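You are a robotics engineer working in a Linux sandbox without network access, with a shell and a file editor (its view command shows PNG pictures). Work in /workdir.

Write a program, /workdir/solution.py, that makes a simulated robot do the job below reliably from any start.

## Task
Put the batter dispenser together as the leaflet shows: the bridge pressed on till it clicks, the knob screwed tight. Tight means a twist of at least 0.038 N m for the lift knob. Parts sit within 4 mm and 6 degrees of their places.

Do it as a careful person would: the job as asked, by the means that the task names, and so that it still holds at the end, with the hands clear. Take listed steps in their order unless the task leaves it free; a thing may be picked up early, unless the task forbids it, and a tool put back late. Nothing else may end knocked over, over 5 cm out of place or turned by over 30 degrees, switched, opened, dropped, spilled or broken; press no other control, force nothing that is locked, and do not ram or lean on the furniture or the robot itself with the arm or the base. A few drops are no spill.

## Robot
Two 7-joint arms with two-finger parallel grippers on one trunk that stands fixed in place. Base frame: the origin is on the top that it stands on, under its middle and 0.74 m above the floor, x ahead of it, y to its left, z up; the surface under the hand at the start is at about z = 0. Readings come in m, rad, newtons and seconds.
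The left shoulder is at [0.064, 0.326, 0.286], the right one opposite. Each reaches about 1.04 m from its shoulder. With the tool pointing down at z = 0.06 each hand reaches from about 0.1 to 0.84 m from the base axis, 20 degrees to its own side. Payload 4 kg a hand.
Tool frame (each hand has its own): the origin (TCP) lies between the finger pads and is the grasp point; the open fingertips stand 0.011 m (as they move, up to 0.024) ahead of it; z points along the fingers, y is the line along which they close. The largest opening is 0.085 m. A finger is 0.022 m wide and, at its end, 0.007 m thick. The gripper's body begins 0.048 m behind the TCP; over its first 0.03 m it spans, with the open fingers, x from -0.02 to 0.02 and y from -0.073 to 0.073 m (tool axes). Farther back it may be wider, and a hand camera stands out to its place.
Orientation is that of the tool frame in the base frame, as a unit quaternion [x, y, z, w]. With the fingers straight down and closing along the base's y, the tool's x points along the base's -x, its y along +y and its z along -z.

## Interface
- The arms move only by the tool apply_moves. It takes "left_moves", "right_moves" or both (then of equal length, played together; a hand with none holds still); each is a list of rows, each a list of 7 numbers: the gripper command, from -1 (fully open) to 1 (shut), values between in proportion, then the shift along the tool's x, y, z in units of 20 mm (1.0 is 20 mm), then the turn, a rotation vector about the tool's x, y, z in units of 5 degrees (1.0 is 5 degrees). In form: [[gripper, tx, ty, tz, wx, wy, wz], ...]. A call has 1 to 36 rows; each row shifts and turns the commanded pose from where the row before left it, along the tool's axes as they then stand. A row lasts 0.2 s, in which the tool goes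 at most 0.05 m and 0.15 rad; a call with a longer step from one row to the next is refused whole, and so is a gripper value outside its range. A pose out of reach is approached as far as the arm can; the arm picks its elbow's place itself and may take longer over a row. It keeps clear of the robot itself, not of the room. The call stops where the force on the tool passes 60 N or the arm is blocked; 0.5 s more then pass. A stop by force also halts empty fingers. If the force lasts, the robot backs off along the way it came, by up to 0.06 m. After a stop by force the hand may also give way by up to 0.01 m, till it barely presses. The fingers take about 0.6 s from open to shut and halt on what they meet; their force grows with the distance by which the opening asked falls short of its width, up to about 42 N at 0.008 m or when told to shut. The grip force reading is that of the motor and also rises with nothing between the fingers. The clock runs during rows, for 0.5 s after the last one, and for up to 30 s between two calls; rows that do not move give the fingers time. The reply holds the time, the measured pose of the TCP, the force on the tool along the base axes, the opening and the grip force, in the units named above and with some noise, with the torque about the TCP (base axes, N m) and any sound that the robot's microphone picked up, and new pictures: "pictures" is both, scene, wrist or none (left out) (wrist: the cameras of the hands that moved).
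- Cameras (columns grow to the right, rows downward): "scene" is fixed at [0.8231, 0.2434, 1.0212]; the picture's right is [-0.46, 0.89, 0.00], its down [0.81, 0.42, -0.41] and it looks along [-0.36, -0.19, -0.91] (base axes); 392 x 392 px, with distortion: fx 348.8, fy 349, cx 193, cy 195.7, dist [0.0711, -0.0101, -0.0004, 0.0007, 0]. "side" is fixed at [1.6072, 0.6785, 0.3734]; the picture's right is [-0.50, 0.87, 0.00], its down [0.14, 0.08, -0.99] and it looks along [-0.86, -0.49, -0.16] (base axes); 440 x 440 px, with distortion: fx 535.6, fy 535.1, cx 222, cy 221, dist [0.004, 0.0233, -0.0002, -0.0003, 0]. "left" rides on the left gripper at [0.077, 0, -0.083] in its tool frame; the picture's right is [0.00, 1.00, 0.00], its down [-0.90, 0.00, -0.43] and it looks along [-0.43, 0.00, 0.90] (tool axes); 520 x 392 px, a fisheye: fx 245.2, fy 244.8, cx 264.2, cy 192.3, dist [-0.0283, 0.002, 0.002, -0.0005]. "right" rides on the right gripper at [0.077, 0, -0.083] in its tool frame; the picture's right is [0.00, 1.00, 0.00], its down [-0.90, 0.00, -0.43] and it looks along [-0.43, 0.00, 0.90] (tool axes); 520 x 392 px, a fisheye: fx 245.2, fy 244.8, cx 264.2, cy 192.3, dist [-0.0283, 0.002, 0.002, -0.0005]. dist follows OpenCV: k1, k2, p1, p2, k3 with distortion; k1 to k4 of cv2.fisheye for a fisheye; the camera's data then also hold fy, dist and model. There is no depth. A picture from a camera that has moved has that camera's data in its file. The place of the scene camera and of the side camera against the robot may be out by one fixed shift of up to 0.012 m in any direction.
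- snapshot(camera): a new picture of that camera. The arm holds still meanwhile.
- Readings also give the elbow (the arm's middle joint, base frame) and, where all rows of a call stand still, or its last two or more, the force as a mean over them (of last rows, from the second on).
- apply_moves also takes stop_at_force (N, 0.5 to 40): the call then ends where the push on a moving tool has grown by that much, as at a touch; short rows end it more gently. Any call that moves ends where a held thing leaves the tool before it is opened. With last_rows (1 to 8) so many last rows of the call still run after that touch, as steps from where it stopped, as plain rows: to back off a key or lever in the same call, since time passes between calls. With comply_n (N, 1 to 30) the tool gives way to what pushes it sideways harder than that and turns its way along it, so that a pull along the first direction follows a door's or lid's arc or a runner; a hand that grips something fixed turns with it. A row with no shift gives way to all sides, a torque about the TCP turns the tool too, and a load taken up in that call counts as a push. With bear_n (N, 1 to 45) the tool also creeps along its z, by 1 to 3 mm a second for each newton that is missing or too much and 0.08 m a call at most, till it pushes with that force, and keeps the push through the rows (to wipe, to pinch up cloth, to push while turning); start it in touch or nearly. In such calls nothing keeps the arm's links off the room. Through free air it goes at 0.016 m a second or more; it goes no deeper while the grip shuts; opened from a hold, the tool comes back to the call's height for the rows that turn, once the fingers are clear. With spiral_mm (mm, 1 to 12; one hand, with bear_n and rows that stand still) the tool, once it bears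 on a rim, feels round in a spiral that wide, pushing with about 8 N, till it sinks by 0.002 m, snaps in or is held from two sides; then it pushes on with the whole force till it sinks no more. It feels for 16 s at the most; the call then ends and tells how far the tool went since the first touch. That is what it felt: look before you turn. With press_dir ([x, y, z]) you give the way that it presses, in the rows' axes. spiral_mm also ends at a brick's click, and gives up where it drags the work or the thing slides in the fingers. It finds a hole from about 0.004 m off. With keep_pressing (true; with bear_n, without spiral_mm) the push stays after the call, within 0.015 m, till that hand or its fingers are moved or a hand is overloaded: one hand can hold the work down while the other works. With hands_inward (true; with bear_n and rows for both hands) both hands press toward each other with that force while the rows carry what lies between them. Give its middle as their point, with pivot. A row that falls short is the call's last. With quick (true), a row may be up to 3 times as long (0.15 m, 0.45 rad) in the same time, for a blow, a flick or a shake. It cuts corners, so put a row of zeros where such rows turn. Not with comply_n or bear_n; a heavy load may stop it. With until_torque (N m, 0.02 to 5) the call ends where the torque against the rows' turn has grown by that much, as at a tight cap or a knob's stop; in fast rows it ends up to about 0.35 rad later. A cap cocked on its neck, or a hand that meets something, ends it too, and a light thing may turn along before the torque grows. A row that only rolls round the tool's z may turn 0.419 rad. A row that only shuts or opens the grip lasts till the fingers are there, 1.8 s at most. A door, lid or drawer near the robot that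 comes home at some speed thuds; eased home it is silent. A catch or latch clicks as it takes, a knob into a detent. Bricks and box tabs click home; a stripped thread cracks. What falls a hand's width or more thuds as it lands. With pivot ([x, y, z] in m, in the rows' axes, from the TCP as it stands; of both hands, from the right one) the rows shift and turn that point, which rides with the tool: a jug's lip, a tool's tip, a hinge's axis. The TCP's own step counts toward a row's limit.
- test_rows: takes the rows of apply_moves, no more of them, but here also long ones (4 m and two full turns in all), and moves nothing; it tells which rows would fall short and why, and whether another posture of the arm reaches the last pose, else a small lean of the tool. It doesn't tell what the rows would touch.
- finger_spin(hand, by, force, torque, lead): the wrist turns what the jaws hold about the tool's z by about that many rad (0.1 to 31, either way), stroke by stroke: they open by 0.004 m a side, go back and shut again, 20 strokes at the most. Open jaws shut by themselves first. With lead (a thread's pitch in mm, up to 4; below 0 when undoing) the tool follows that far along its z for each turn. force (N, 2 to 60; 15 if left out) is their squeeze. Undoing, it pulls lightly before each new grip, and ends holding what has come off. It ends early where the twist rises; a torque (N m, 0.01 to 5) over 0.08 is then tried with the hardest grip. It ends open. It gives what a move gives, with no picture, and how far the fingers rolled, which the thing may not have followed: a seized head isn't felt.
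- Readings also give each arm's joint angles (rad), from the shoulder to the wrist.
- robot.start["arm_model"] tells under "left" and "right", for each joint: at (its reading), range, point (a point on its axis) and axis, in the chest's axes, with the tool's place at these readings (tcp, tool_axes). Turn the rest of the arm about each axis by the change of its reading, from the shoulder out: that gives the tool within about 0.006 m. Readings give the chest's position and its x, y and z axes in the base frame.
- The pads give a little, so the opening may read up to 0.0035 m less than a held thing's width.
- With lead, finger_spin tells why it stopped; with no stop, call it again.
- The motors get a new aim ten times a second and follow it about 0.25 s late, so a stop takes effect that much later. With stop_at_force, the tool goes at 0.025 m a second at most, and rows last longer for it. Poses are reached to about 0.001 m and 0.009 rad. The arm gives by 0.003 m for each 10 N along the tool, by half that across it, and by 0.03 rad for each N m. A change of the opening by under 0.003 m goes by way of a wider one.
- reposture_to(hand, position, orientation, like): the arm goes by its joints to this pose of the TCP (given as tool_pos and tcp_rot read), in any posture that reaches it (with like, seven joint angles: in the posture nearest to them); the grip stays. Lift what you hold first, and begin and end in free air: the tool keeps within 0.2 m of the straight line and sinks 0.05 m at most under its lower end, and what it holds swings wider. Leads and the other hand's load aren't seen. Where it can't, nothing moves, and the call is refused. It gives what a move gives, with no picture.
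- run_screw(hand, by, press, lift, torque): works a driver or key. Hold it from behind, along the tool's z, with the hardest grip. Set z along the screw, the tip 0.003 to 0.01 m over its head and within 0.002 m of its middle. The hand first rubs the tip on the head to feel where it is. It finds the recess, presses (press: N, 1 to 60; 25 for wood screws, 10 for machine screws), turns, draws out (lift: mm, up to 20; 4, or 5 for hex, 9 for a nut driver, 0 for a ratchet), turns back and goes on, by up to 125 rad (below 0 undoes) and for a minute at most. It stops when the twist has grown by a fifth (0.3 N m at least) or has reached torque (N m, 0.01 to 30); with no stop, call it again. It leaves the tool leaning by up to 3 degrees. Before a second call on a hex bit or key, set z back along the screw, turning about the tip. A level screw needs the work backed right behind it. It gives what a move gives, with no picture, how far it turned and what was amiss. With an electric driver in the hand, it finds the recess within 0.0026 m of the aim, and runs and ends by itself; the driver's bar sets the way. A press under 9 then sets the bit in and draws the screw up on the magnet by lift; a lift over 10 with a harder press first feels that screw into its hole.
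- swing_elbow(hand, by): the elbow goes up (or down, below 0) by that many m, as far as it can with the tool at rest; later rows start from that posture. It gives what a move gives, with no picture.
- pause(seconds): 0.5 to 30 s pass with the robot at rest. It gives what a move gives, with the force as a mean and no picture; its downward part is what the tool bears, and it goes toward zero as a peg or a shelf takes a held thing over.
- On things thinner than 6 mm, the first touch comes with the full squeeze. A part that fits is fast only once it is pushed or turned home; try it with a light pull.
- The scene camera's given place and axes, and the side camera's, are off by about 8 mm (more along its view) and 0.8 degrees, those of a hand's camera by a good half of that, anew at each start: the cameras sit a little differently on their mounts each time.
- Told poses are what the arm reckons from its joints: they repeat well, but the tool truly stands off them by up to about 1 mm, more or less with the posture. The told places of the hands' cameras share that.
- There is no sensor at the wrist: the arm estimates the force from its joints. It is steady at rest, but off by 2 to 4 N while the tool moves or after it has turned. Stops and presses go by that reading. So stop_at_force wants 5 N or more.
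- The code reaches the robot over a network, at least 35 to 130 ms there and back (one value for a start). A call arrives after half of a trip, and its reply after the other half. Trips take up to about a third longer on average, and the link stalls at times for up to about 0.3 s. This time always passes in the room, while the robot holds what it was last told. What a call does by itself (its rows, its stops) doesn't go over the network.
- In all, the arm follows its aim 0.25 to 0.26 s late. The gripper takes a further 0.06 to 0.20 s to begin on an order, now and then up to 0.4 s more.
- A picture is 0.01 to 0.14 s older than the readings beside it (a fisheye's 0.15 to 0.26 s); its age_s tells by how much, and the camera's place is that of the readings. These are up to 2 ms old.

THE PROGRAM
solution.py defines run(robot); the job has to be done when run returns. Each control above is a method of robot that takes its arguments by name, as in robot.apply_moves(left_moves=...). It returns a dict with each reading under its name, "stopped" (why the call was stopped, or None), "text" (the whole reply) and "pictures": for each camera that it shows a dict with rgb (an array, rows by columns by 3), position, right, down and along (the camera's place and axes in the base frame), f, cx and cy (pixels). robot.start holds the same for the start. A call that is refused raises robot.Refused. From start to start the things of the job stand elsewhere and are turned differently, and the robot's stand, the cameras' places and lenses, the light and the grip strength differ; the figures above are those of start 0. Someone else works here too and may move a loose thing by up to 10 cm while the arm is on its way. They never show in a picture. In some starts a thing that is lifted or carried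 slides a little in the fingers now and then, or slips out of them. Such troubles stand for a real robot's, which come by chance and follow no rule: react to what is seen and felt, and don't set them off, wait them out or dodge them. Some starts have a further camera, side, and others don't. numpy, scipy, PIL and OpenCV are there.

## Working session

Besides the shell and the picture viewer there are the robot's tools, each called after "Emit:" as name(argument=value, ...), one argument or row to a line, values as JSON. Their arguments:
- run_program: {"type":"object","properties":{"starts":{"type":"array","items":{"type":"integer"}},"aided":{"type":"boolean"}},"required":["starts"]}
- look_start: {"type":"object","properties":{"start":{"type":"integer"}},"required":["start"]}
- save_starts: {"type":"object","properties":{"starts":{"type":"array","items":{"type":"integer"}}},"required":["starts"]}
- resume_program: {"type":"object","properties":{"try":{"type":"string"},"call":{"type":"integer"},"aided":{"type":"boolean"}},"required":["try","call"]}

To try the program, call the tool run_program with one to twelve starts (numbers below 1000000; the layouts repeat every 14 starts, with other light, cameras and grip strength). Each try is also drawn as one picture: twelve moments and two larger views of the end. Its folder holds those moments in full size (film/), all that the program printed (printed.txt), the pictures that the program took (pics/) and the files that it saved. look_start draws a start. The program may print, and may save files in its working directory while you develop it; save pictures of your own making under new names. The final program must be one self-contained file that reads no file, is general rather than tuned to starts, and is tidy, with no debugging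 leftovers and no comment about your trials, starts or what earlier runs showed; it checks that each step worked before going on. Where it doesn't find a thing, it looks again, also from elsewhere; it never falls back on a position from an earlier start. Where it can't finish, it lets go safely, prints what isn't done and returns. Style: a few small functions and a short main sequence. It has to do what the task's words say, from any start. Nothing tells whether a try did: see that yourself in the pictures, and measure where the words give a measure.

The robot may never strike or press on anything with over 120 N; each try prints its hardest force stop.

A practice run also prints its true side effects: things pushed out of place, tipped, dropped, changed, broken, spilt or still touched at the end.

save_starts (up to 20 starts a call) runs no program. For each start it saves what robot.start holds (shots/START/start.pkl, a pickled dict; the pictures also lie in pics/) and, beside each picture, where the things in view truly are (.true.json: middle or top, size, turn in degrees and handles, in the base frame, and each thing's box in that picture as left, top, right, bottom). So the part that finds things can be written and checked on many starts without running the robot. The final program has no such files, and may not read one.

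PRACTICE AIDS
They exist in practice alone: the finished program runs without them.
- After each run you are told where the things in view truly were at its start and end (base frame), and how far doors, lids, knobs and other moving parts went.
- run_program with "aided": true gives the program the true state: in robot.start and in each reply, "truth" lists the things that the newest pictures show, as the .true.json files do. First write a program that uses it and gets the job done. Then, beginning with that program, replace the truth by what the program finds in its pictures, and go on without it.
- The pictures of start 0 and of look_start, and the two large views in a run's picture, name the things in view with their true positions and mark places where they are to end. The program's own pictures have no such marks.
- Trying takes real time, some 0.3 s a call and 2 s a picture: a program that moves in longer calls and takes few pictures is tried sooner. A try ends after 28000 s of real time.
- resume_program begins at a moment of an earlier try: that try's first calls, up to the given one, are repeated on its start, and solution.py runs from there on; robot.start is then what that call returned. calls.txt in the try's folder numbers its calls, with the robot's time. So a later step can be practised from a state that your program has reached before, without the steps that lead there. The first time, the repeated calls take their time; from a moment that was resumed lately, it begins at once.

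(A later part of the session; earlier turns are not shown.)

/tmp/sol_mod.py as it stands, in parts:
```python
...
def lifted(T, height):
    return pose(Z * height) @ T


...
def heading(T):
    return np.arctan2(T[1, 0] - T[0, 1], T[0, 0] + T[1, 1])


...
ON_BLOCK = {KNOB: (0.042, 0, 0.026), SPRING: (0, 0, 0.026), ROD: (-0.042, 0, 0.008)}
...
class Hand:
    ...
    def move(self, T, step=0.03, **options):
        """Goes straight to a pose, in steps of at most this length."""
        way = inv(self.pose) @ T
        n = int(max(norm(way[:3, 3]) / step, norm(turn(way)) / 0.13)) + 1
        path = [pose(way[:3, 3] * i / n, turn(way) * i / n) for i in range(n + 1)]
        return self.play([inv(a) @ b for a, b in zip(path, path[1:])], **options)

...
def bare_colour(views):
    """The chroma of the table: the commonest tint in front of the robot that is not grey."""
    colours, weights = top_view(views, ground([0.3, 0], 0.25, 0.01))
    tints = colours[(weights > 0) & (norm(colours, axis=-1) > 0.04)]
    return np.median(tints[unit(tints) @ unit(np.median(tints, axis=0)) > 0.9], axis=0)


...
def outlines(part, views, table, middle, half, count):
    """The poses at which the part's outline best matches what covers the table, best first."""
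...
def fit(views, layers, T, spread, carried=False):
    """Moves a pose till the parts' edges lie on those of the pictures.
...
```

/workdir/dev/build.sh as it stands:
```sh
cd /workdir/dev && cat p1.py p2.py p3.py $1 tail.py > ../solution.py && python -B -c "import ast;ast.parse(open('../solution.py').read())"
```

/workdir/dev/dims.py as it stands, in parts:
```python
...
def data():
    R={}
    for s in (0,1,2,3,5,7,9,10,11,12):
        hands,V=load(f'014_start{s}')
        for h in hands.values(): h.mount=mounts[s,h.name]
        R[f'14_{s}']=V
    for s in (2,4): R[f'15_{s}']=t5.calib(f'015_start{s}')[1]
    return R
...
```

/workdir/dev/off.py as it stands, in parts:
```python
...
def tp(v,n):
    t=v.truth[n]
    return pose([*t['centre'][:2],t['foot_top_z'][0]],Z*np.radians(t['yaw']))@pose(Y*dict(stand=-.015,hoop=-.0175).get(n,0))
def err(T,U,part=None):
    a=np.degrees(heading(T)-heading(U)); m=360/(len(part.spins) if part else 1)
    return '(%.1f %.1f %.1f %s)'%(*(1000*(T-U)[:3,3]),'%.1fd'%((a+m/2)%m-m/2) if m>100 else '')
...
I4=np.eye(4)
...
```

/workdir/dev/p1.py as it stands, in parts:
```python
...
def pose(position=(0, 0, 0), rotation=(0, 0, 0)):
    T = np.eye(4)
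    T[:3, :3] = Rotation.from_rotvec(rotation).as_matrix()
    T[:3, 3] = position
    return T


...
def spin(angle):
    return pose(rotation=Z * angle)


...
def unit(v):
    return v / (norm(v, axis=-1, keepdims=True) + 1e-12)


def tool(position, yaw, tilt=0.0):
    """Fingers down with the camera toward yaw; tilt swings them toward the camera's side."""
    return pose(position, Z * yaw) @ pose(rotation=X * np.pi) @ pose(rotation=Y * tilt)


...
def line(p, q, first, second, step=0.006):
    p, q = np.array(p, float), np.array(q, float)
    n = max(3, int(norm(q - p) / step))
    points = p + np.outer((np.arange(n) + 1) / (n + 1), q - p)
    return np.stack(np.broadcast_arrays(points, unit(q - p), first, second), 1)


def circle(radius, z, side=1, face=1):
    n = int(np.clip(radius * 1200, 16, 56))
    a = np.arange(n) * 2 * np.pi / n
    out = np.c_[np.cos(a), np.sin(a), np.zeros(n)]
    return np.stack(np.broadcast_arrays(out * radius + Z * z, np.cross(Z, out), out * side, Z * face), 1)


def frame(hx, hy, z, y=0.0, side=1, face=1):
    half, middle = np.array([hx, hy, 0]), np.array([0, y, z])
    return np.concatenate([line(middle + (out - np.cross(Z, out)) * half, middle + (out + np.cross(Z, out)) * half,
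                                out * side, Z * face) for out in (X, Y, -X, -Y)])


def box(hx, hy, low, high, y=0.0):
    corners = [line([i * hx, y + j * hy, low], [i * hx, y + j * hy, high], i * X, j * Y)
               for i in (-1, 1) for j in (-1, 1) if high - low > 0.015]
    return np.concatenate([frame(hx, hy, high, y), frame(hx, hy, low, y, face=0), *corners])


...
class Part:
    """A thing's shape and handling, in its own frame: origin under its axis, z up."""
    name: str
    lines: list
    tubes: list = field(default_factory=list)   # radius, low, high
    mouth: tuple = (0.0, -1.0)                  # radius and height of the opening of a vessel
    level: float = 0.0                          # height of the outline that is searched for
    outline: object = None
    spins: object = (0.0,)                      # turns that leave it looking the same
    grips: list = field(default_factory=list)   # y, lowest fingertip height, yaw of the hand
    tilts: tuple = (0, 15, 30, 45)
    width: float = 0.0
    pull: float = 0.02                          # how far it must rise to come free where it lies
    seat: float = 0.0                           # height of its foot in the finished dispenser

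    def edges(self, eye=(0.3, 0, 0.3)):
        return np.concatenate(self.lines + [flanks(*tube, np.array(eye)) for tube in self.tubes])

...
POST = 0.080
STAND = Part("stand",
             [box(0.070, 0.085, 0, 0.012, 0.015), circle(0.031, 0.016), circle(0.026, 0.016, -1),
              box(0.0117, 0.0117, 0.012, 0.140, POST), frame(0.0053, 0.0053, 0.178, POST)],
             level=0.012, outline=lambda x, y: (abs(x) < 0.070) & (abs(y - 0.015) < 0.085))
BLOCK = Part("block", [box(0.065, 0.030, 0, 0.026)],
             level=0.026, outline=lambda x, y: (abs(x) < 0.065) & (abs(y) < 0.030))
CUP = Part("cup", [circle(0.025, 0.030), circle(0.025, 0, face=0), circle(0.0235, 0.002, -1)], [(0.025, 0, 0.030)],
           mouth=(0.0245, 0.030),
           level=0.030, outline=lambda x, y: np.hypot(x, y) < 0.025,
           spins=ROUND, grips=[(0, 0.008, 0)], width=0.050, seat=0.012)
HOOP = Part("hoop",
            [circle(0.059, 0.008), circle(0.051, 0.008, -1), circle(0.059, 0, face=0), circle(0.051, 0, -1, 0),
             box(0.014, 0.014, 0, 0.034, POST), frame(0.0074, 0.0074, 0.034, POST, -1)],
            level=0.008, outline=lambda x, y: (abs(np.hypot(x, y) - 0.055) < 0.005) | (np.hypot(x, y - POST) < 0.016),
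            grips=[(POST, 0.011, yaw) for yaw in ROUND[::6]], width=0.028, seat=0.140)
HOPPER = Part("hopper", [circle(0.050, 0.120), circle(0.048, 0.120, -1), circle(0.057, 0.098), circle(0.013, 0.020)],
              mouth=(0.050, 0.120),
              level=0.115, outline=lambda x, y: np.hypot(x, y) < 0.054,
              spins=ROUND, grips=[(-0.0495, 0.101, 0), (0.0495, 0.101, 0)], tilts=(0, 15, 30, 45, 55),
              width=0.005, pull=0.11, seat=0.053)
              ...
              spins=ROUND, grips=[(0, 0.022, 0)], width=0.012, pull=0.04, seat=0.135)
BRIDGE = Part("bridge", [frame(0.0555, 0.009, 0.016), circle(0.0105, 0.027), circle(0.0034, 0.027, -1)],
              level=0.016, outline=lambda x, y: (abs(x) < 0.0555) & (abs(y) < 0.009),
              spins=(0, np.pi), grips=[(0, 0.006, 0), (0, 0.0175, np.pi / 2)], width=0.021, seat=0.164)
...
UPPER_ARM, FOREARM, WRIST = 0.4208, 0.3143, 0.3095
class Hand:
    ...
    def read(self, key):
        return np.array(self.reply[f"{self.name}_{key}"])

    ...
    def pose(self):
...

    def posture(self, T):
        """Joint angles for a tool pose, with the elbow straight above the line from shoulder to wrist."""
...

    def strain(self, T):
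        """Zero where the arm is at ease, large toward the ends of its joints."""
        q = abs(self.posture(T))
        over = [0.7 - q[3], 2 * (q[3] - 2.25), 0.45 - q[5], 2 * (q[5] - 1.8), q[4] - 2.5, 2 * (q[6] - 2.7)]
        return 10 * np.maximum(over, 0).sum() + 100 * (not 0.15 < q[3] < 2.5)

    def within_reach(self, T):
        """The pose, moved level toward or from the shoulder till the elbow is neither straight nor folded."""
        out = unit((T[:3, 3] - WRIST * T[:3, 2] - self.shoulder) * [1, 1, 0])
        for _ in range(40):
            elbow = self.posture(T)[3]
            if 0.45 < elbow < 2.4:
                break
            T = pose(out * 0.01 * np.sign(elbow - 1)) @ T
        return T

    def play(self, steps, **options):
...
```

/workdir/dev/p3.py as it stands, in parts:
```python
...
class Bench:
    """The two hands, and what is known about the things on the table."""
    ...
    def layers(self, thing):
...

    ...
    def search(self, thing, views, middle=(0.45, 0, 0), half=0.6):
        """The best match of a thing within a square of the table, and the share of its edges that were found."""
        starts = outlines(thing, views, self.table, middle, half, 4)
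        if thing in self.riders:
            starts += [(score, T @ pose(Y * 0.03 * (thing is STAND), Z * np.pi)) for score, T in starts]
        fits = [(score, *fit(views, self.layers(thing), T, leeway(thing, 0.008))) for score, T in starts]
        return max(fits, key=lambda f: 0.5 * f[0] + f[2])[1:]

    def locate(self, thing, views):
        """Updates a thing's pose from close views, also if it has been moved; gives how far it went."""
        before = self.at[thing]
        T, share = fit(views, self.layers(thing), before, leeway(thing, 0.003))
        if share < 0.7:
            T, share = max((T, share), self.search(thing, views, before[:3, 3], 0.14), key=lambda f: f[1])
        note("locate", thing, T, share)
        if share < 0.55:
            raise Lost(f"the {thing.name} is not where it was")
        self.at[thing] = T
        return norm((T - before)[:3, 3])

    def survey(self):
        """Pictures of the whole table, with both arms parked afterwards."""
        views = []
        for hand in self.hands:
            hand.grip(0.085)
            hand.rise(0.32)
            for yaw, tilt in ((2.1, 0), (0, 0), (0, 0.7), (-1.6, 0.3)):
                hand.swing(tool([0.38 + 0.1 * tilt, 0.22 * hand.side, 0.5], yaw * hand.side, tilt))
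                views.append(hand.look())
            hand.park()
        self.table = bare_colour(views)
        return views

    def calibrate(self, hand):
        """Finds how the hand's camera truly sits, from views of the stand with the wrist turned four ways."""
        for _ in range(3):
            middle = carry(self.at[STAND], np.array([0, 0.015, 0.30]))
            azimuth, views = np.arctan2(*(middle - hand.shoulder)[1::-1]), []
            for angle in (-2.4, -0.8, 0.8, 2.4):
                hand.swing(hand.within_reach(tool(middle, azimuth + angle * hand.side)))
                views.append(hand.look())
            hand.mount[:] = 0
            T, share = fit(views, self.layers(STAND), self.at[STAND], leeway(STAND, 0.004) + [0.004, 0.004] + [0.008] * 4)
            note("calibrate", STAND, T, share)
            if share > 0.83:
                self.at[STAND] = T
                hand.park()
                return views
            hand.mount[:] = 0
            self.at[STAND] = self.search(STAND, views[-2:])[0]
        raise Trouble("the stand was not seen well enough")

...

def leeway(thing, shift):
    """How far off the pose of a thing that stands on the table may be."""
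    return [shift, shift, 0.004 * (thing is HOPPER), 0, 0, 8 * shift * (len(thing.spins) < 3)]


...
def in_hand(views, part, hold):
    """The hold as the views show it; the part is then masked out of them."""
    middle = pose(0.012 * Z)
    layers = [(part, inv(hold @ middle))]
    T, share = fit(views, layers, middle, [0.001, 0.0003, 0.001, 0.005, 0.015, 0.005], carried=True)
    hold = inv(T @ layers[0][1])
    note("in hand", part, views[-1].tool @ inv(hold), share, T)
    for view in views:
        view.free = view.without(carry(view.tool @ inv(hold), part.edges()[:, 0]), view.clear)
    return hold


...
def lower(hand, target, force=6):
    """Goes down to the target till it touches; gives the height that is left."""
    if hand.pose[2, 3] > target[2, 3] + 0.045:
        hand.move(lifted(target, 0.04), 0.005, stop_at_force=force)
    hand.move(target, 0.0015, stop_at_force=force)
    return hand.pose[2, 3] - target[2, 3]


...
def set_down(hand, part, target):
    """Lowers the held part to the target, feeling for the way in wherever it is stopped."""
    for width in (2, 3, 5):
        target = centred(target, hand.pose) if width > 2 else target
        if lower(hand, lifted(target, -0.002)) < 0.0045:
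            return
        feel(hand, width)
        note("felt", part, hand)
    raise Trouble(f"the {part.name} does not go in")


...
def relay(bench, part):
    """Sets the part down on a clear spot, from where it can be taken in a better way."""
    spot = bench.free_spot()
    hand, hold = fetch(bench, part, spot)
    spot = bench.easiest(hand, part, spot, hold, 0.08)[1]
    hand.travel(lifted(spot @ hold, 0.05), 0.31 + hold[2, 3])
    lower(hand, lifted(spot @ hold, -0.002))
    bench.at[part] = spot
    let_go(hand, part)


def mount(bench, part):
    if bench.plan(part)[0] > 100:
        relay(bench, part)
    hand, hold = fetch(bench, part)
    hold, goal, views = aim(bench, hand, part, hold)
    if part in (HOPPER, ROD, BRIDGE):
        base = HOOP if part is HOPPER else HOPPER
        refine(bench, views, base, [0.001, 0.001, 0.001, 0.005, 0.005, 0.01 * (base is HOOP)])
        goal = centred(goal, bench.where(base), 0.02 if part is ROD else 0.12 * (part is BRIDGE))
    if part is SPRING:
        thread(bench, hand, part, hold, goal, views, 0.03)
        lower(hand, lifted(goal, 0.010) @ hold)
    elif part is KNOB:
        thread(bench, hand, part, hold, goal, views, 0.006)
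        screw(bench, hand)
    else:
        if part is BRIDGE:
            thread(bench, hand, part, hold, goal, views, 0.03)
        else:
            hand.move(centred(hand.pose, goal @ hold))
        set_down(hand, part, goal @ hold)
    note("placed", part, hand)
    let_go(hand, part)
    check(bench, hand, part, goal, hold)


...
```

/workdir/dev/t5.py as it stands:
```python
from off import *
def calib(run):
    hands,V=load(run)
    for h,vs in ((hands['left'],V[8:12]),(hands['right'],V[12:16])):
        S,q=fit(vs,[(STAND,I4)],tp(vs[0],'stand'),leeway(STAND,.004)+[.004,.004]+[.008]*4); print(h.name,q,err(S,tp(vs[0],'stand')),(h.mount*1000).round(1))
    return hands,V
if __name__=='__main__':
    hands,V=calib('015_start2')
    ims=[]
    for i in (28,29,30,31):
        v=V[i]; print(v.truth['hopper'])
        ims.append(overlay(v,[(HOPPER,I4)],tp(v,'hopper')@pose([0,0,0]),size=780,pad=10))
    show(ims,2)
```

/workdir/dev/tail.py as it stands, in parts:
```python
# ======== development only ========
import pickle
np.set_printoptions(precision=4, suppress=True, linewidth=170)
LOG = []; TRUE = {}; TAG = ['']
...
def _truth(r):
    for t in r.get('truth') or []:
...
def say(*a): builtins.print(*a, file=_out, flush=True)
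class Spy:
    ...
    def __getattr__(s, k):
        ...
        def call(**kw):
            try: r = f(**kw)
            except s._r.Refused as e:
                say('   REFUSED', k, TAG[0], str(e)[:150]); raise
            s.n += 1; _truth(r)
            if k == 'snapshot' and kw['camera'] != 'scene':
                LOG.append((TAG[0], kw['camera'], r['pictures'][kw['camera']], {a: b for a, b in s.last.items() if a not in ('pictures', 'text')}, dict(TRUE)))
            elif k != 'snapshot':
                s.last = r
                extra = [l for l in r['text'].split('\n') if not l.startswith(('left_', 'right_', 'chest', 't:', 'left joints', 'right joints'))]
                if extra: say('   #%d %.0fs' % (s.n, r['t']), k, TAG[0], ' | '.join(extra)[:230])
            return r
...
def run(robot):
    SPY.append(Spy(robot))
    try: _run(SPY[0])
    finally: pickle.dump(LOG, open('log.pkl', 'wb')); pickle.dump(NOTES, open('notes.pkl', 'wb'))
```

```bash
cd /workdir/dev; cat t2.py t4.py; python -B - <<'E'
import re
def sub(f,a,b,n=1):
    s=open(f).read(); assert s.count(a)>=1,(f,a); open(f,'w').write(s.replace(a,b))
sub('p1.py','''def frame(hx, hy, z, y=0.0, side=1, face=1):
    half, middle = np.array([hx, hy, 0]), np.array([0, y, z])
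    return np.concatenate([line(middle + (out - np.cross(Z, out)) * half, middle + (out + np.cross(Z, out)) * half,
                                out * side, Z * face) for out in (X, Y, -X, -Y)])


def box(hx, hy, low, high, y=0.0):
    corners = [line([i * hx, y + j * hy, low], [i * hx, y + j * hy, high], i * X, j * Y)
               for i in (-1, 1) for j in (-1, 1) if high - low > 0.015]
    return np.concatenate([frame(hx, hy, high, y), frame(hx, hy, low, y, face=0), *corners])
''','''def frame(hx, hy, z, y=0.0, side=1, face=1):
    half, middle = np.array([hx, hy, 0]), np.array([0, y, z])
    return np.concatenate([line(middle + (out - np.cross(Z, out)) * half, middle + (out + np.cross(Z, out)) * half,
                                out * side, Z * face, min(0.006, max(hx, hy) / 4.5)) for out in (X, Y, -X, -Y)])


def box(hx, hy, low, high, y=0.0):
    corners = [line([i * hx, y + j * hy, low], [i * hx, y + j * hy, high], i * X, j * Y)
               for i in (-1, 1) for j in (-1, 1) if high - low > 0.015]
    return np.concatenate([frame(hx, hy, high, y), frame(hx, hy, low, y, face=0), *corners])
''')
sub('p1.py','''    spins: object = (0.0,)                      # turns that leave it looking the same
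''','''    aliases: tuple = ()                         # other poses that have much the same outline
    spins: object = (0.0,)                      # turns that leave it looking the same
''')
sub('p1.py','''circle(0.026, 0.016, -1),''','''circle(0.0255, 0.016, -1),''')
sub('p1.py','''(abs(y - 0.015) < 0.085))''','''(abs(y - 0.015) < 0.085),
             aliases=(pose(Y * 0.03, Z * np.pi),))''')
sub('p1.py','''(abs(x) < 0.065) & (abs(y) < 0.030))''','''(abs(x) < 0.065) & (abs(y) < 0.030), aliases=(spin(np.pi),))''')
sub('p1.py','''CUP = Part("cup", [circle(0.025, 0.030), circle(0.025, 0, face=0), circle(0.0235, 0.002, -1)], [(0.025, 0, 0.030)],
           mouth=(0.0245, 0.030),''','''CUP = Part("cup", [circle(0.0247, 0.030), circle(0.0247, 0, face=0), circle(0.0238, 0.001, -1)], [(0.0247, 0, 0.030)],
           mouth=(0.0243, 0.030),''')
sub('p1.py','''[circle(0.059, 0.008), circle(0.051, 0.008, -1), circle(0.059, 0, face=0), circle(0.051, 0, -1, 0),''','''[circle(0.059, 0.010), circle(0.051, 0.010, -1), circle(0.059, 0.002, face=0), circle(0.051, 0.002, -1, 0),''')
sub('p1.py','''            grips=[(POST, 0.011, yaw)''','''            aliases=tuple(map(spin, (-0.4, -0.2, 0.2, 0.4))), grips=[(POST, 0.011, yaw)''')
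sub('p1.py','''HOPPER = Part("hopper", [circle(0.050, 0.120), circle(0.048, 0.120, -1), circle(0.057, 0.098), circle(0.013, 0.020)],
              mouth=(0.050, 0.120),''','''HOPPER = Part("hopper", [circle(0.051, 0.120), circle(0.049, 0.120, -1), circle(0.0576, 0.097),
                         circle(0.013, 0.0205), circle(0.0055, 0.0205, -1)],
              mouth=(0.050, 0.120),''')
sub('p1.py','''grips=[(-0.0495, 0.101, 0), (0.0495, 0.101, 0)]''','''grips=[(-0.050, 0.102, 0), (0.050, 0.102, 0)]''')
sub('p1.py','''[frame(0.0555, 0.009, 0.016), circle(0.0105, 0.027), circle(0.0034, 0.027, -1)]''','''[frame(0.0557, 0.009, 0.016), circle(0.011, 0.027), circle(0.0033, 0.027, -1)]''')
sub('p1.py','''    def strain(self, T):
        """Zero where the arm is at ease, large toward the ends of its joints."""
        q = abs(self.posture(T))
        over = [0.7 - q[3], 2 * (q[3] - 2.25), 0.45 - q[5], 2 * (q[5] - 1.8), q[4] - 2.5, 2 * (q[6] - 2.7)]
''','''    def bulge(self, T):
        """How far the elbow or the wrist sticks out sideways beyond both the shoulder and the hand."""
        q, wrist = self.posture(T), self.side * (T[1, 3] - WRIST * T[1, 2])
        return max(0.33 - UPPER_ARM * np.sin(q[0]) * np.sin(q[1]), wrist) - max(0.345, self.side * T[1, 3])

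    def strain(self, T):
        """Zero where the arm is at ease, large toward the ends of its joints and where it bulges."""
        q = abs(self.posture(T))
        over = [0.7 - q[3], 2 * (q[3] - 2.25), 0.45 - q[5], 2 * (q[5] - 1.8), q[4] - 2.5, 2 * (q[6] - 2.7), 100 * self.bulge(T)]
''')
sub('p1.py','''        """The pose, moved level toward or from the shoulder till the elbow is neither straight nor folded."""
        out = unit((T[:3, 3] - WRIST * T[:3, 2] - self.shoulder) * [1, 1, 0])
        for _ in range(40):
            elbow = self.posture(T)[3]
            if 0.45 < elbow < 2.4:
                break
            T = pose(out * 0.01 * np.sign(elbow - 1)) @ T
        return T
''','''        """The pose, moved level toward or from the shoulder till the elbow is not straight, folded or bulging."""
        out = unit((T[:3, 3] - WRIST * T[:3, 2] - self.shoulder) * [1, 1, 0])
        for _ in range(40):
            lean, _, elbow = self.posture(T)[1:4]
            if 0.45 < elbow < 2.4 and (lean > 0 or self.bulge(T) < 0.005):
                break
            T = pose(out * 0.01 * np.sign(elbow - 1)) @ T
        return T
''')
sub('p3.py','''        starts = outlines(thing, views, self.table, middle, half, 4)
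        if thing in self.riders:
            starts += [(score, T @ pose(Y * 0.03 * (thing is STAND), Z * np.pi)) for score, T in starts]
''','''        starts = outlines(thing, views, self.table, middle, half, 4)
        starts += [(score, T @ alias) for score, T in starts for alias in thing.aliases]
''')
sub('p3.py','''tool([0.38 + 0.1 * tilt, 0.22 * hand.side, 0.5]''','''tool([0.38 + 0.1 * tilt, (0.22 + 0.12 * tilt) * hand.side, 0.5]''')
E
cat > t6.py <<'E'
from dims import *
R=data()
for k,V in R.items():
    b=Bench(_R:=type('R',(),dict(start={}))); sv=V[:16] if k[:2]=='15' else [v for v in V if v.tag in('survey','calib')]
    b.table=bare_colour(sv[:6]); out=k; t0=time.time()
    for p in (STAND,BLOCK,CUP,HOOP,HOPPER,BRIDGE):
        T,q=b.search(p,sv); out+=f' | {p.name} {q:.2f} {err(T,tp(sv[-1],p.name),p)}'
    cv=[v for v in V if v.tag=='hoop'] or [V[22]]
    U=tp(cv[0],'hoop'); out+=' || '+' '.join('%.2f%s'%(q,err(T,U,HOOP)[-7:]) for a in (0,.1,.26,-.26) for T,q in [fit(cv,[(HOOP,I4)],U@spin(a),leeway(HOOP,.003))])
    print(out,'%.0fs'%(time.time()-t0),flush=True)
E
python -B t6.py
```

```text
from off import *
mounts=pickle.load(open('/tmp/mounts.pkl','rb')); ims=[]
for s in (0,1,2,3,5,7,9,10,11,12):
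    t0=time.time(); hands,V=load(f'014_start{s}'); sv=[v for v in V if v.tag in('survey','calib')]; table=bare_colour(sv[:6])
    for h in hands.values(): h.mount=mounts[s,h.name]
    if s in (0,1,5,9,11,12):
        g=ground([.45,0],.62,.002)+Z*.012; c,w=cover(sv,g,table); ims.append(np.uint8(255*((c*w).sum(0)+.05)/(w.sum(0)+.1))[::-1,::-1,None].repeat(3,2))
    out=str(s)
    for p in (STAND,BLOCK,CUP,HOOP,HOPPER,BRIDGE):
        U=tp(sv[-1],p.name); c=outlines(p,sv,table,[.45,0,0],.6,4)
        c=[(a,*fit(sv,[(p,I4)],lifted(T,.005*(p is HOPPER)),[.006,.006,0,0,0,.06*(len(p.spins)<3)] if p is not HOPPER else [.012,.012,.004])) for a,T in c[:3]]
        out+=f' | {p.name} '+' '.join(('%.2f'%a)[2:]+'/'+('%.2f'%q)[2:]+('*' if np.linalg.norm((T-U)[:2,3])<(.035 if p is STAND else .006) else '') for a,T,q in c)
    print(out)
show(ims,3)
from off import *
mounts=pickle.load(open('/tmp/mounts.pkl','rb')); ims=[]
for s in (1,2,9):
    t0=time.time(); hands,V=load(f'014_start{s}'); sv=V[:14]
    for h in hands.values(): h.mount=mounts[s,h.name]
    b=Bench(sol_mod.Hand.__init__.__globals__['np'] and type('R',(),dict(start={}))); b.table=bare_colour(sv[:6])
    b.at[STAND]=b.search(STAND,sv)[0]; b.take_stock(sv,(BLOCK,CUP,HOOP,HOPPER,BRIDGE)); print(s,'%.1fs'%(time.time()-t0),*(p.name+err(T,tp(sv[-1],p.name),p) for p,T in b.at.items()))
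    for p in (CUP,HOOP,HOPPER,ROD,SPRING,BRIDGE,KNOB):
        t0=time.time(); c,h,H,T=b.plan(p); G=b.seat(h,p,H)
        print('  ',p.name,h.name,'tilt %.0f'%np.degrees(np.arccos(-.99999*H[2,2])),'hy %.0f'%np.degrees(np.arctan2(*H[1::-1,0])),'yaw %.0f'%np.degrees(np.arctan2(*(T@H)[1::-1,0])),'cost %.1f %.1f'%(c,G[0]),'%.1fs'%(time.time()-t0))
        b.riders[BLOCK].pop(p,None); b.at.pop(p,None); b.riders[STAND][p]=lifted(I4,p.seat)
    c,T=b.rod_hold(b.other(h)); print('   helper',c,np.degrees(np.arctan2(*T[1::-1,2])),b.other(h).posture(T))
left 0.9 (0.3 -0.4 0.0 -0.5d) [1.6 2.9 1.5 2.  2.7 0.4]
right 0.9469632164242943 (1.8 -1.2 0.0 -0.4d) [ 1.   3.2 -2.8 -7.9  4.4  1.5]
left 0.8952 (0.4 1.7 0.0 -0.8d) [  0.7  -2.6  -0.8 -16.9  -3.   -3. ]
right 0.9119390347163421 (-0.2 1.3 0.0 -0.2d) [ 3.4 -5.6  5.9 -6.4  2.9  0.1]
14_0 | stand 0.92 (-0.1 0.7 0.0 0.5d) | block 0.89 (-0.7 -0.2 0.0 -0.0d) | cup 0.86 (0.2 1.3 0.0 ) | hoop 0.87 (-1.0 2.1 0.0 -0.8d) | hopper 0.81 (5.4 0.9 0.4 ) | bridge 0.93 (-0.8 1.2 0.0 -0.5d) || 0.900 0.2d) 0.760 5.0d) 0.64 15.9d) 0.64-15.7d) 17s
14_1 | stand 0.90 (-2.0 0.4 0.0 0.2d) | block 0.85 (-2.3 -0.6 0.0 -0.2d) | cup 0.83 (-2.7 0.2 0.0 ) | hoop 0.92 (-1.5 -0.1 0.0 0.8d) | hopper 0.90 (-0.7 1.9 1.3 ) | bridge 0.93 (-2.5 0.3 0.0 -0.3d) || 0.930 0.4d) 0.760 5.3d) 0.67 15.4d) 0.67-14.2d) 16s
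14_2 | stand 0.90 (0.8 -0.7 0.0 -0.4d) | block 0.89 (-0.9 -0.6 0.0 0.2d) | cup 0.89 (0.7 -1.6 0.0 ) | hoop 0.83 (0.1 -0.8 0.0 -0.9d) | hopper 0.83 (3.3 -1.9 -0.2 ) | bridge 0.93 (1.1 -1.4 0.0 -0.6d) || 0.940 0.2d) 0.770 4.9d) 0.66 14.8d) 0.70-14.8d) 18s
14_3 | stand 0.87 (1.2 0.0 0.0 -0.1d) | block 0.89 (-0.1 0.7 0.0 -0.2d) | cup 0.82 (-0.4 0.7 0.0 ) | hoop 0.82 (1.1 0.7 0.0 0.4d) | hopper 0.80 (5.3 1.5 -0.3 ) | bridge 0.94 (0.3 1.0 0.0 -0.5d) || 0.86 -0.7d) 0.620 6.7d) 0.67 14.6d) 0.65-15.9d) 16s
14_5 | stand 0.83 (-0.8 -1.4 0.0 0.7d) | block 0.75 (-0.9 0.5 0.0 0.1d) | cup 0.84 (-0.1 -0.9 0.0 ) | hoop 0.77 (-2.0 -2.2 0.0 0.7d) | hopper 0.87 (-3.7 4.2 -4.1 ) | bridge 0.85 (-1.5 1.2 0.0 0.8d) || 0.65 -0.6d) 0.480 4.9d) 0.47 16.4d) 0.45-14.7d) 15s
14_7 | stand 0.91 (-0.8 0.7 0.0 0.0d) | block 0.88 (0.3 0.8 0.0 0.4d) | cup 0.89 (-1.1 1.2 0.0 ) | hoop 0.84 (-0.8 0.8 0.0 0.1d) | hopper 0.84 (-0.4 1.6 2.7 ) | bridge 0.92 (-0.0 -0.2 0.0 0.1d) || 0.910 0.6d) 0.770 5.1d) 0.64 15.3d) 0.70-14.8d) 17s
14_9 | stand 0.93 (0.8 -0.6 0.0 0.5d) | block 0.91 (1.1 -2.4 0.0 0.7d) | cup 0.93 (1.0 -0.6 0.0 ) | hoop 0.89 (-0.3 -1.6 0.0 0.5d) | hopper 0.85 (-0.4 0.5 0.7 ) | bridge 0.94 (1.1 -1.4 0.0 0.7d) || 0.980 0.2d) 0.830 5.0d) 0.70 15.4d) 0.74-14.9d) 16s
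14_10 | stand 0.87 (0.1 -0.2 0.0 -0.5d) | block 0.85 (0.1 0.8 0.0 -0.7d) | cup 0.82 (0.8 0.7 0.0 ) | hoop 0.88 (1.3 -1.5 0.0 -0.2d) | hopper 0.93 (3.5 -2.1 2.0 ) | bridge 0.93 (0.9 0.7 0.0 -0.6d) || 0.88 -0.5d) 0.740 4.4d) 0.64 15.3d) 0.67-15.8d) 16s
14_11 | stand 0.89 (-0.1 1.1 0.0 -0.2d) | block 0.84 (-0.8 0.6 0.0 0.5d) | cup 0.79 (-0.9 2.4 0.0 ) | hoop 0.82 (1.9 -0.5 0.0 -0.0d) | hopper 0.83 (5.4 -1.4 3.5 ) | bridge 0.91 (-1.8 1.0 0.0 -0.3d) || 0.930 0.2d) 0.730 5.0d) 0.62 15.3d) 0.68-15.1d) 18s
14_12 | stand 0.92 (0.0 1.0 0.0 0.8d) | block 0.92 (1.4 0.5 0.0 0.1d) | cup 0.90 (2.1 1.9 0.0 ) | hoop 0.85 (0.1 3.3 0.0 2.5d) | hopper 0.91 (2.8 3.1 0.7 ) | bridge 0.91 (0.9 1.9 0.0 0.3d) || 0.940 0.5d) 0.790 4.8d) 0.73 15.9d) 0.68-14.8d) 16s
15_2 | stand 0.88 (0.9 -0.6 0.0 -0.4d) | block 0.88 (-1.2 -0.3 0.0 0.1d) | cup 0.89 (0.5 -1.7 0.0 ) | hoop 0.82 (0.4 -1.3 0.0 -0.1d) | hopper 0.83 (2.5 -2.3 -3.8 ) | bridge 0.89 (0.6 -1.4 0.0 -0.6d) || 0.920 0.3d) 0.740 5.0d) 0.68 14.9d) 0.68-14.8d) 18s
15_4 | stand 0.91 (-0.1 1.5 0.0 -0.4d) | block 0.90 (-0.7 0.3 0.0 0.1d) | cup 0.88 (-0.8 1.3 0.0 ) | hoop 0.88 (1.1 0.5 0.0 -0.9d) | hopper 0.89 (2.8 3.4 0.2 ) | bridge 0.94 (-0.9 0.0 0.0 0.0d) || 0.940 0.3d) 0.740 5.1d) 0.66 15.7d) 0.70-14.6d) 18s
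```

```bash
cd /workdir/dev; sed -i 's/0, 0, 8 \* shift \* (len(thing.spins) < 3)\]/0, 0, 20 * shift * (len(thing.spins) < 3)]/' p3.py; cat > t7.py <<'E'
from dims import *
R=data(); rng=np.random.default_rng(0)
for k,V in R.items():
    out=k
    for p,tag,i in ((CUP,'cup',16),(HOOP,'hoop',22),(HOPPER,'hopper',28),(BLOCK,'rod',99),(BRIDGE,'bridge',99)):
        cv=[v for v in V if v.tag==tag] or V[i:i+1]
        if not cv: continue
        U=tp(cv[0],p.name); L=[(p,I4)]+([(r,pose(o)) for r,o in ON_BLOCK.items()] if p is BLOCK else [])
        T0,q0=fit(cv,L,U,leeway(p,.003)); bad=0
        for _ in range(12):
            T,q=fit(cv,L,U@pose(rng.normal(size=3)*[.004,.004,.003*(p is HOPPER)],Z*rng.normal()*.07*(len(p.spins)<3)),leeway(p,.003))
            if norm((T-T0)[:3,3])>.002 or abs(heading(inv(T0)@T))>.03: bad+=1; out+=' [%.2f]'%q
        out+=f' | {p.name} {q0:.2f} {err(T0,U,p)}'
    print(out,flush=True)
for k,V in R.items():
    for h in ('left','right'):
        cv=[v for v in V if v.tag=='calib' and v.hand.name==h]
        if cv: cv[0].hand.mount[:]=0; print(k,h,'%.2f'%fit(cv,[(STAND,I4)],tp(cv[0],'stand'),leeway(STAND,.004)+[.004,.004]+[.008]*4)[1],'grain %.1f'%cv[0].grain,end=' ; ')
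E
python -B t7.py
```

```text
left 0.9 (0.3 -0.4 0.0 -0.5d) [1.6 2.8 1.5 1.8 2.6 0.9]
right 0.9461077844311377 (1.8 -1.2 0.0 -0.4d) [ 1.1  3.2 -2.8 -7.8  4.2  1.8]
left 0.8952 (0.4 1.7 0.0 -0.8d) [  0.7  -2.6  -0.8 -17.   -3.3  -2.3]
right 0.9144792548687553 (-0.2 1.3 0.0 -0.3d) [ 3.5 -5.6  5.9 -6.3  2.8  0.3]
14_0 | cup 0.86 (0.8 -0.1 0.0 ) | hoop 0.91 (-0.4 0.8 0.0 0.2d) | hopper 0.84 (-0.3 2.1 -0.5 ) | block 0.87 (-0.8 0.6 0.0 -0.2d) | bridge 0.89 (-0.7 1.2 0.0 -0.3d)
14_1 | cup 0.93 (-0.8 -0.1 0.0 ) [0.67] | hoop 0.93 (-1.1 -1.8 0.0 0.4d) | hopper 0.97 (-2.3 0.2 -0.2 ) | block 0.91 (-2.5 0.3 0.0 -0.6d) | bridge 0.93 (-0.5 -1.7 0.0 -0.4d)
14_2 | cup 0.89 (1.1 -1.4 0.0 ) | hoop 0.94 (-0.3 -0.8 0.0 0.2d) | hopper 0.97 (1.7 -0.6 -0.2 ) | block 0.84 (-0.8 -0.2 0.0 0.3d) | bridge 0.91 (0.9 -1.4 0.0 -0.3d)
14_3 | cup 0.75 (4.4 0.7 0.0 ) [0.65] [0.63] | hoop 0.87 (1.0 1.3 0.0 -0.8d) | hopper 0.85 (-0.5 -0.9 0.4 ) | block 0.93 (0.9 0.4 0.0 -0.3d) [0.55] | bridge 0.88 (0.4 -0.4 0.0 -0.5d)
14_5 | cup 0.84 (-0.7 -1.0 0.0 ) | hoop 0.72 (-0.7 -0.3 0.0 -0.4d) | hopper 0.83 (0.7 0.7 1.1 ) | block 0.87 (-0.9 -1.4 0.0 0.1d) | bridge 0.89 (-0.9 -0.3 0.0 0.5d)
14_7 [0.90] | cup 0.88 (1.2 0.4 0.0 ) | hoop 0.92 (1.0 1.4 0.0 0.7d) | hopper 0.90 (0.8 0.7 -0.3 ) | block 0.87 (-0.2 0.5 0.0 0.2d) | bridge 0.89 (-0.1 -0.0 0.0 -0.1d)
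14_9 [0.49] | cup 0.84 (0.7 0.3 0.0 ) | hoop 0.97 (0.1 -2.1 0.0 0.2d) | hopper 0.96 (-1.3 -0.2 -0.0 ) | block 0.88 (0.7 0.7 0.0 0.4d) [0.61] [0.62] | bridge 0.92 (-0.0 -0.1 0.0 0.6d)
14_10 | cup 0.86 (0.7 -0.6 0.0 ) [0.76] [0.75] | hoop 0.88 (0.1 -0.2 0.0 -0.5d) | hopper 0.81 (-1.5 -1.1 -0.2 ) | block 0.90 (0.2 0.0 0.0 -0.4d) [0.59] | bridge 0.92 (0.9 -0.6 0.0 -0.5d)
14_11 | cup 0.81 (-2.0 1.4 0.0 ) | hoop 0.92 (2.2 0.1 0.0 0.2d) | hopper 0.82 (-2.3 1.5 3.3 ) | block 0.88 (0.9 1.1 0.0 0.4d) | bridge 0.86 (0.4 0.0 0.0 -0.5d)
14_12 | cup 0.73 (1.5 0.6 0.0 ) | hoop 0.94 (-0.4 -0.9 0.0 0.5d) | hopper 0.82 (0.4 0.4 0.0 ) | block 0.89 (0.0 1.3 0.0 0.4d) [0.58] | bridge 0.93 (0.1 1.2 0.0 0.0d)
15_2 | cup 0.69 (1.3 -1.9 0.0 ) | hoop 0.92 (1.4 -1.1 0.0 0.2d) | hopper 0.91 (1.7 -1.0 -0.3 )
15_4 | cup 0.85 (0.4 1.4 0.0 ) [0.72] | hoop 0.94 (0.3 0.8 0.0 0.3d)
14_0 left 0.92 grain 4.8 ; 14_0 right 0.93 grain 5.4 ; 14_1 left 0.91 grain 4.3 ; 14_1 right 0.90 grain 5.7 ; 14_2 left 0.91 grain 4.1 ; 14_2 right 0.94 grain 4.6 ; 14_3 left 0.94 grain 5.0 ; 14_3 right 0.92 grain 5.8 ; 14_5 left 0.90 grain 4.3 ; 14_5 right 0.92 grain 5.1 ; 14_7 left 0.92 grain 5.4 ; 14_7 right 0.91 grain 5.5 ; 14_9 left 0.91 grain 5.2 ; 14_9 right 0.93 grain 5.0 ; 14_10 left 0.89 grain 6.5 ; 14_10 right 0.94 grain 4.8 ; 14_11 left 0.91 grain 4.2 ; 14_11 right 0.93 grain 4.5 ; 14_12 left 0.96 grain 5.1 ; 14_12 right 0.96 grain 5.2 ; 
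```

```bash
cd /workdir/dev; cat > sub.py <<'E'
def sub(f,a,b):
    s=open(f).read(); assert s.count(a)==1,(f,s.count(a),a); open(f,'w').write(s.replace(a,b))
E
python -B - <<'E'
from sub import sub
sub('p3.py','''        T, share = fit(views, self.layers(thing), before, leeway(thing, 0.003))
        if share < 0.7:
            T, share = max((T, share), self.search(thing, views, before[:3, 3], 0.14), key=lambda f: f[1])
''','''        T, share = fit(views, self.layers(thing), before, leeway(thing, 0.003))
        if share < 0.85:
            T, share = clearly_better((T, share), self.search(thing, views, before[:3, 3], 0.14))
''')
sub('p3.py','''def leeway(thing, shift):''','''def clearly_better(first, second):
    """Of two fits, the second only if it explains the pictures clearly better."""
    return second if second[1] > first[1] + 0.05 else first


def leeway(thing, shift):''')
sub('p3.py','''            if share > 0.83:''','''            if share > 0.8:''')
sub('p3.py','''    T, share = fit(views, layers, middle, [0.001, 0.0003, 0.001, 0.005, 0.015, 0.005], carried=True)
''','''    T, share = clearly_better(*(fit(views, layers, middle, [x, 0.0003, z, 0.005, tilt, 0.005], carried=True)
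                                for x, z, tilt in ((0.001, 0.0003, 0.012), (0.004, 0.004, 0.08))))
''')
sub('p3.py','''    if hand.pose[2, 3] > target[2, 3] + 0.045:
        hand.move(lifted(target, 0.04), 0.005, stop_at_force=force)
    hand.move(target, 0.0015, stop_at_force=force)
    return hand.pose[2, 3] - target[2, 3]
''','''    if hand.pose[2, 3] < target[2, 3] + 0.05 or not hand.move(lifted(target, 0.045), 0.005, stop_at_force=force):
        hand.move(lifted(target, -0.003), 0.002, stop_at_force=force)
    return hand.pose[2, 3] - target[2, 3]
''')
sub('p3.py','''        if lower(hand, lifted(target, -0.002)) < 0.0045:''','''        if lower(hand, target) < (0.0025 if part in (CUP, BRIDGE) else 0.006):''')
sub('p3.py','''    lower(hand, lifted(spot @ hold, -0.002))''','''    lower(hand, spot @ hold)''')
sub('p3.py','''        lower(hand, lifted(goal, 0.010) @ hold)''','''        lower(hand, lifted(goal, 0.013) @ hold)''')
sub('p3.py','''views, 0.006)''','''views, 0.003)''')
sub('tail.py','''            try: r = f(**kw)''','''            t0 = time.time(); CLOCK['cpu'] += t0 - CLOCK['last']
            try: r = f(**kw)''')
sub('tail.py','''            s.n += 1; _truth(r)''','''            s.n += 1; _truth(r); CLOCK['last'] = time.time(); kind = k + ' ' + ' '.join(a for a in kw if a in ('stop_at_force', 'bear_n')); CLOCK[kind] += time.time() - t0; CLOCK[kind + ' n'] += 1''')
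sub('tail.py',''''left joints', 'right joints'))]''',''''left joints', 'right joints', 'stops so far'))]''')
sub('tail.py','''import pickle
''','''import pickle, time, collections
CLOCK = collections.Counter(last=time.time())
''')
sub('tail.py','''    finally: pickle''','''    finally: say({k: round(v) for k, v in CLOCK.items()}); pickle''')
E
sh build.sh
```

```text
(no output)
```

Emit:
run_program(
  starts=[4],
  aided=true,
)

```text
start 4: the program crashed; ended at 661 s after 308 calls; force stops 0; side effects: bd knob is still touched; picture: runs/016_start4/film.png
truly, at the start (base frame, m): dispenser stand middle [0.289, 0.02, 0.089], turned -66.0 degrees; drip cup middle [0.141, -0.178, 0.015], turned -8.0 degrees; hoop bracket middle [0.343, 0.283, 0.017], turned 95.0 degrees; batter hopper middle [0.317, 0.512, 0.069], turned -68.0 degrees; valve rod middle [0.356, -0.239, 0.096], turned -60.0 degrees; valve spring middle [0.377, -0.276, 0.045], turned -60.0 degrees; guide bridge middle [0.431, -0.08, 0.014], turned -94.0 degrees; lift knob middle [0.398, -0.312, 0.04], turned -60.0 degrees; leaflet middle [0.61, 0.187, 0.133], turned -94.0 degrees; parts block middle [0.377, -0.276, 0.023], turned -60.0 degrees; draining pot middle [0.317, 0.512, 0.052], turned -68.0 degrees
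truly, at the end (base frame, m): dispenser stand middle [0.289, 0.02, 0.089], turned -66.0 degrees; drip cup middle [0.276, 0.015, 0.027], turned -135.0 degrees; hoop bracket middle [0.291, 0.021, 0.156], turned -66.0 degrees; batter hopper middle [0.275, 0.015, 0.113], turned 105.0 degrees; valve rod middle [0.275, 0.014, 0.145], turned -66.0 degrees; valve spring middle [0.275, 0.014, 0.153], turned -152.0 degrees; guide bridge middle [0.274, 0.014, 0.177], turned 114.0 degrees; lift knob middle [0.269, 0.013, 0.248], turned -159.0 degrees; parts block middle [0.377, -0.275, 0.023], turned -60.0 degrees; leaflet middle [0.61, 0.187, 0.133], turned -94.0 degrees
Traceback (most recent call last):
  File "solution.py", line 276, in swing
    go(T)
    ~~^^^
  File "solution.py", line 273, in go
    self.reply = self.robot.reposture_to(hand=self.name, position=U[:3, 3].tolist(), like=self.posture(U).tolist(),
                 ~~~~~~~~~~~~~~~~~~~~~~~^^^^^^^^^^^^^^^^^^^^^^^^^^^^^^^^^^^^^^^^^^^^^^^^^^^^^^^^^^^^^^^^^^^^^^^^^^^
  File "solution.py", line 883, in call
    try: r = f(**kw)
             ~^^^^^^
Refused: it found no way there; nothing moved

During handling of the above exception, another exception occurred:

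Traceback (most recent call last):
  File "solution.py", line 916, in run
    try: _run(SPY[0])
         ~~~~^^^^^^^^
  File "solution.py", line 856, in run
    mount(bench, part)
    ~~~~~^^^^^^^^^^^^^
  File "solution.py", line 836, in mount
    screw(bench, hand)
    ~~~~~^^^^^^^^^^^^^
  File "solution.py", line 784, in screw
    helper.swing(lifted(backed(T, 0.08), 0.10))
    ~~~~~~~~~~~~^^^^^^^^^^^^^^^^^^^^^^^^^^^^^^^
  File "solution.py", line 279, in swing
    go(T)
    ~~^^^
  File "solution.py", line 273, in go
    self.reply = self.robot.reposture_to(hand=self.name, position=U[:3, 3].tolist(), like=self.posture(U).tolist(),
                 ~~~~~~~~~~~~~~~~~~~~~~~^^^^^^^^^^^^^^^^^^^^^^^^^^^^^^^^^^^^^^^^^^^^^^^^^^^^^^^^^^^^^^^^^^^^^^^^^^^
  File "solution.py", line 883, in call
    try: r = f(**kw)
             ~^^^^^^
Refused: it found no way there; nothing moved
```

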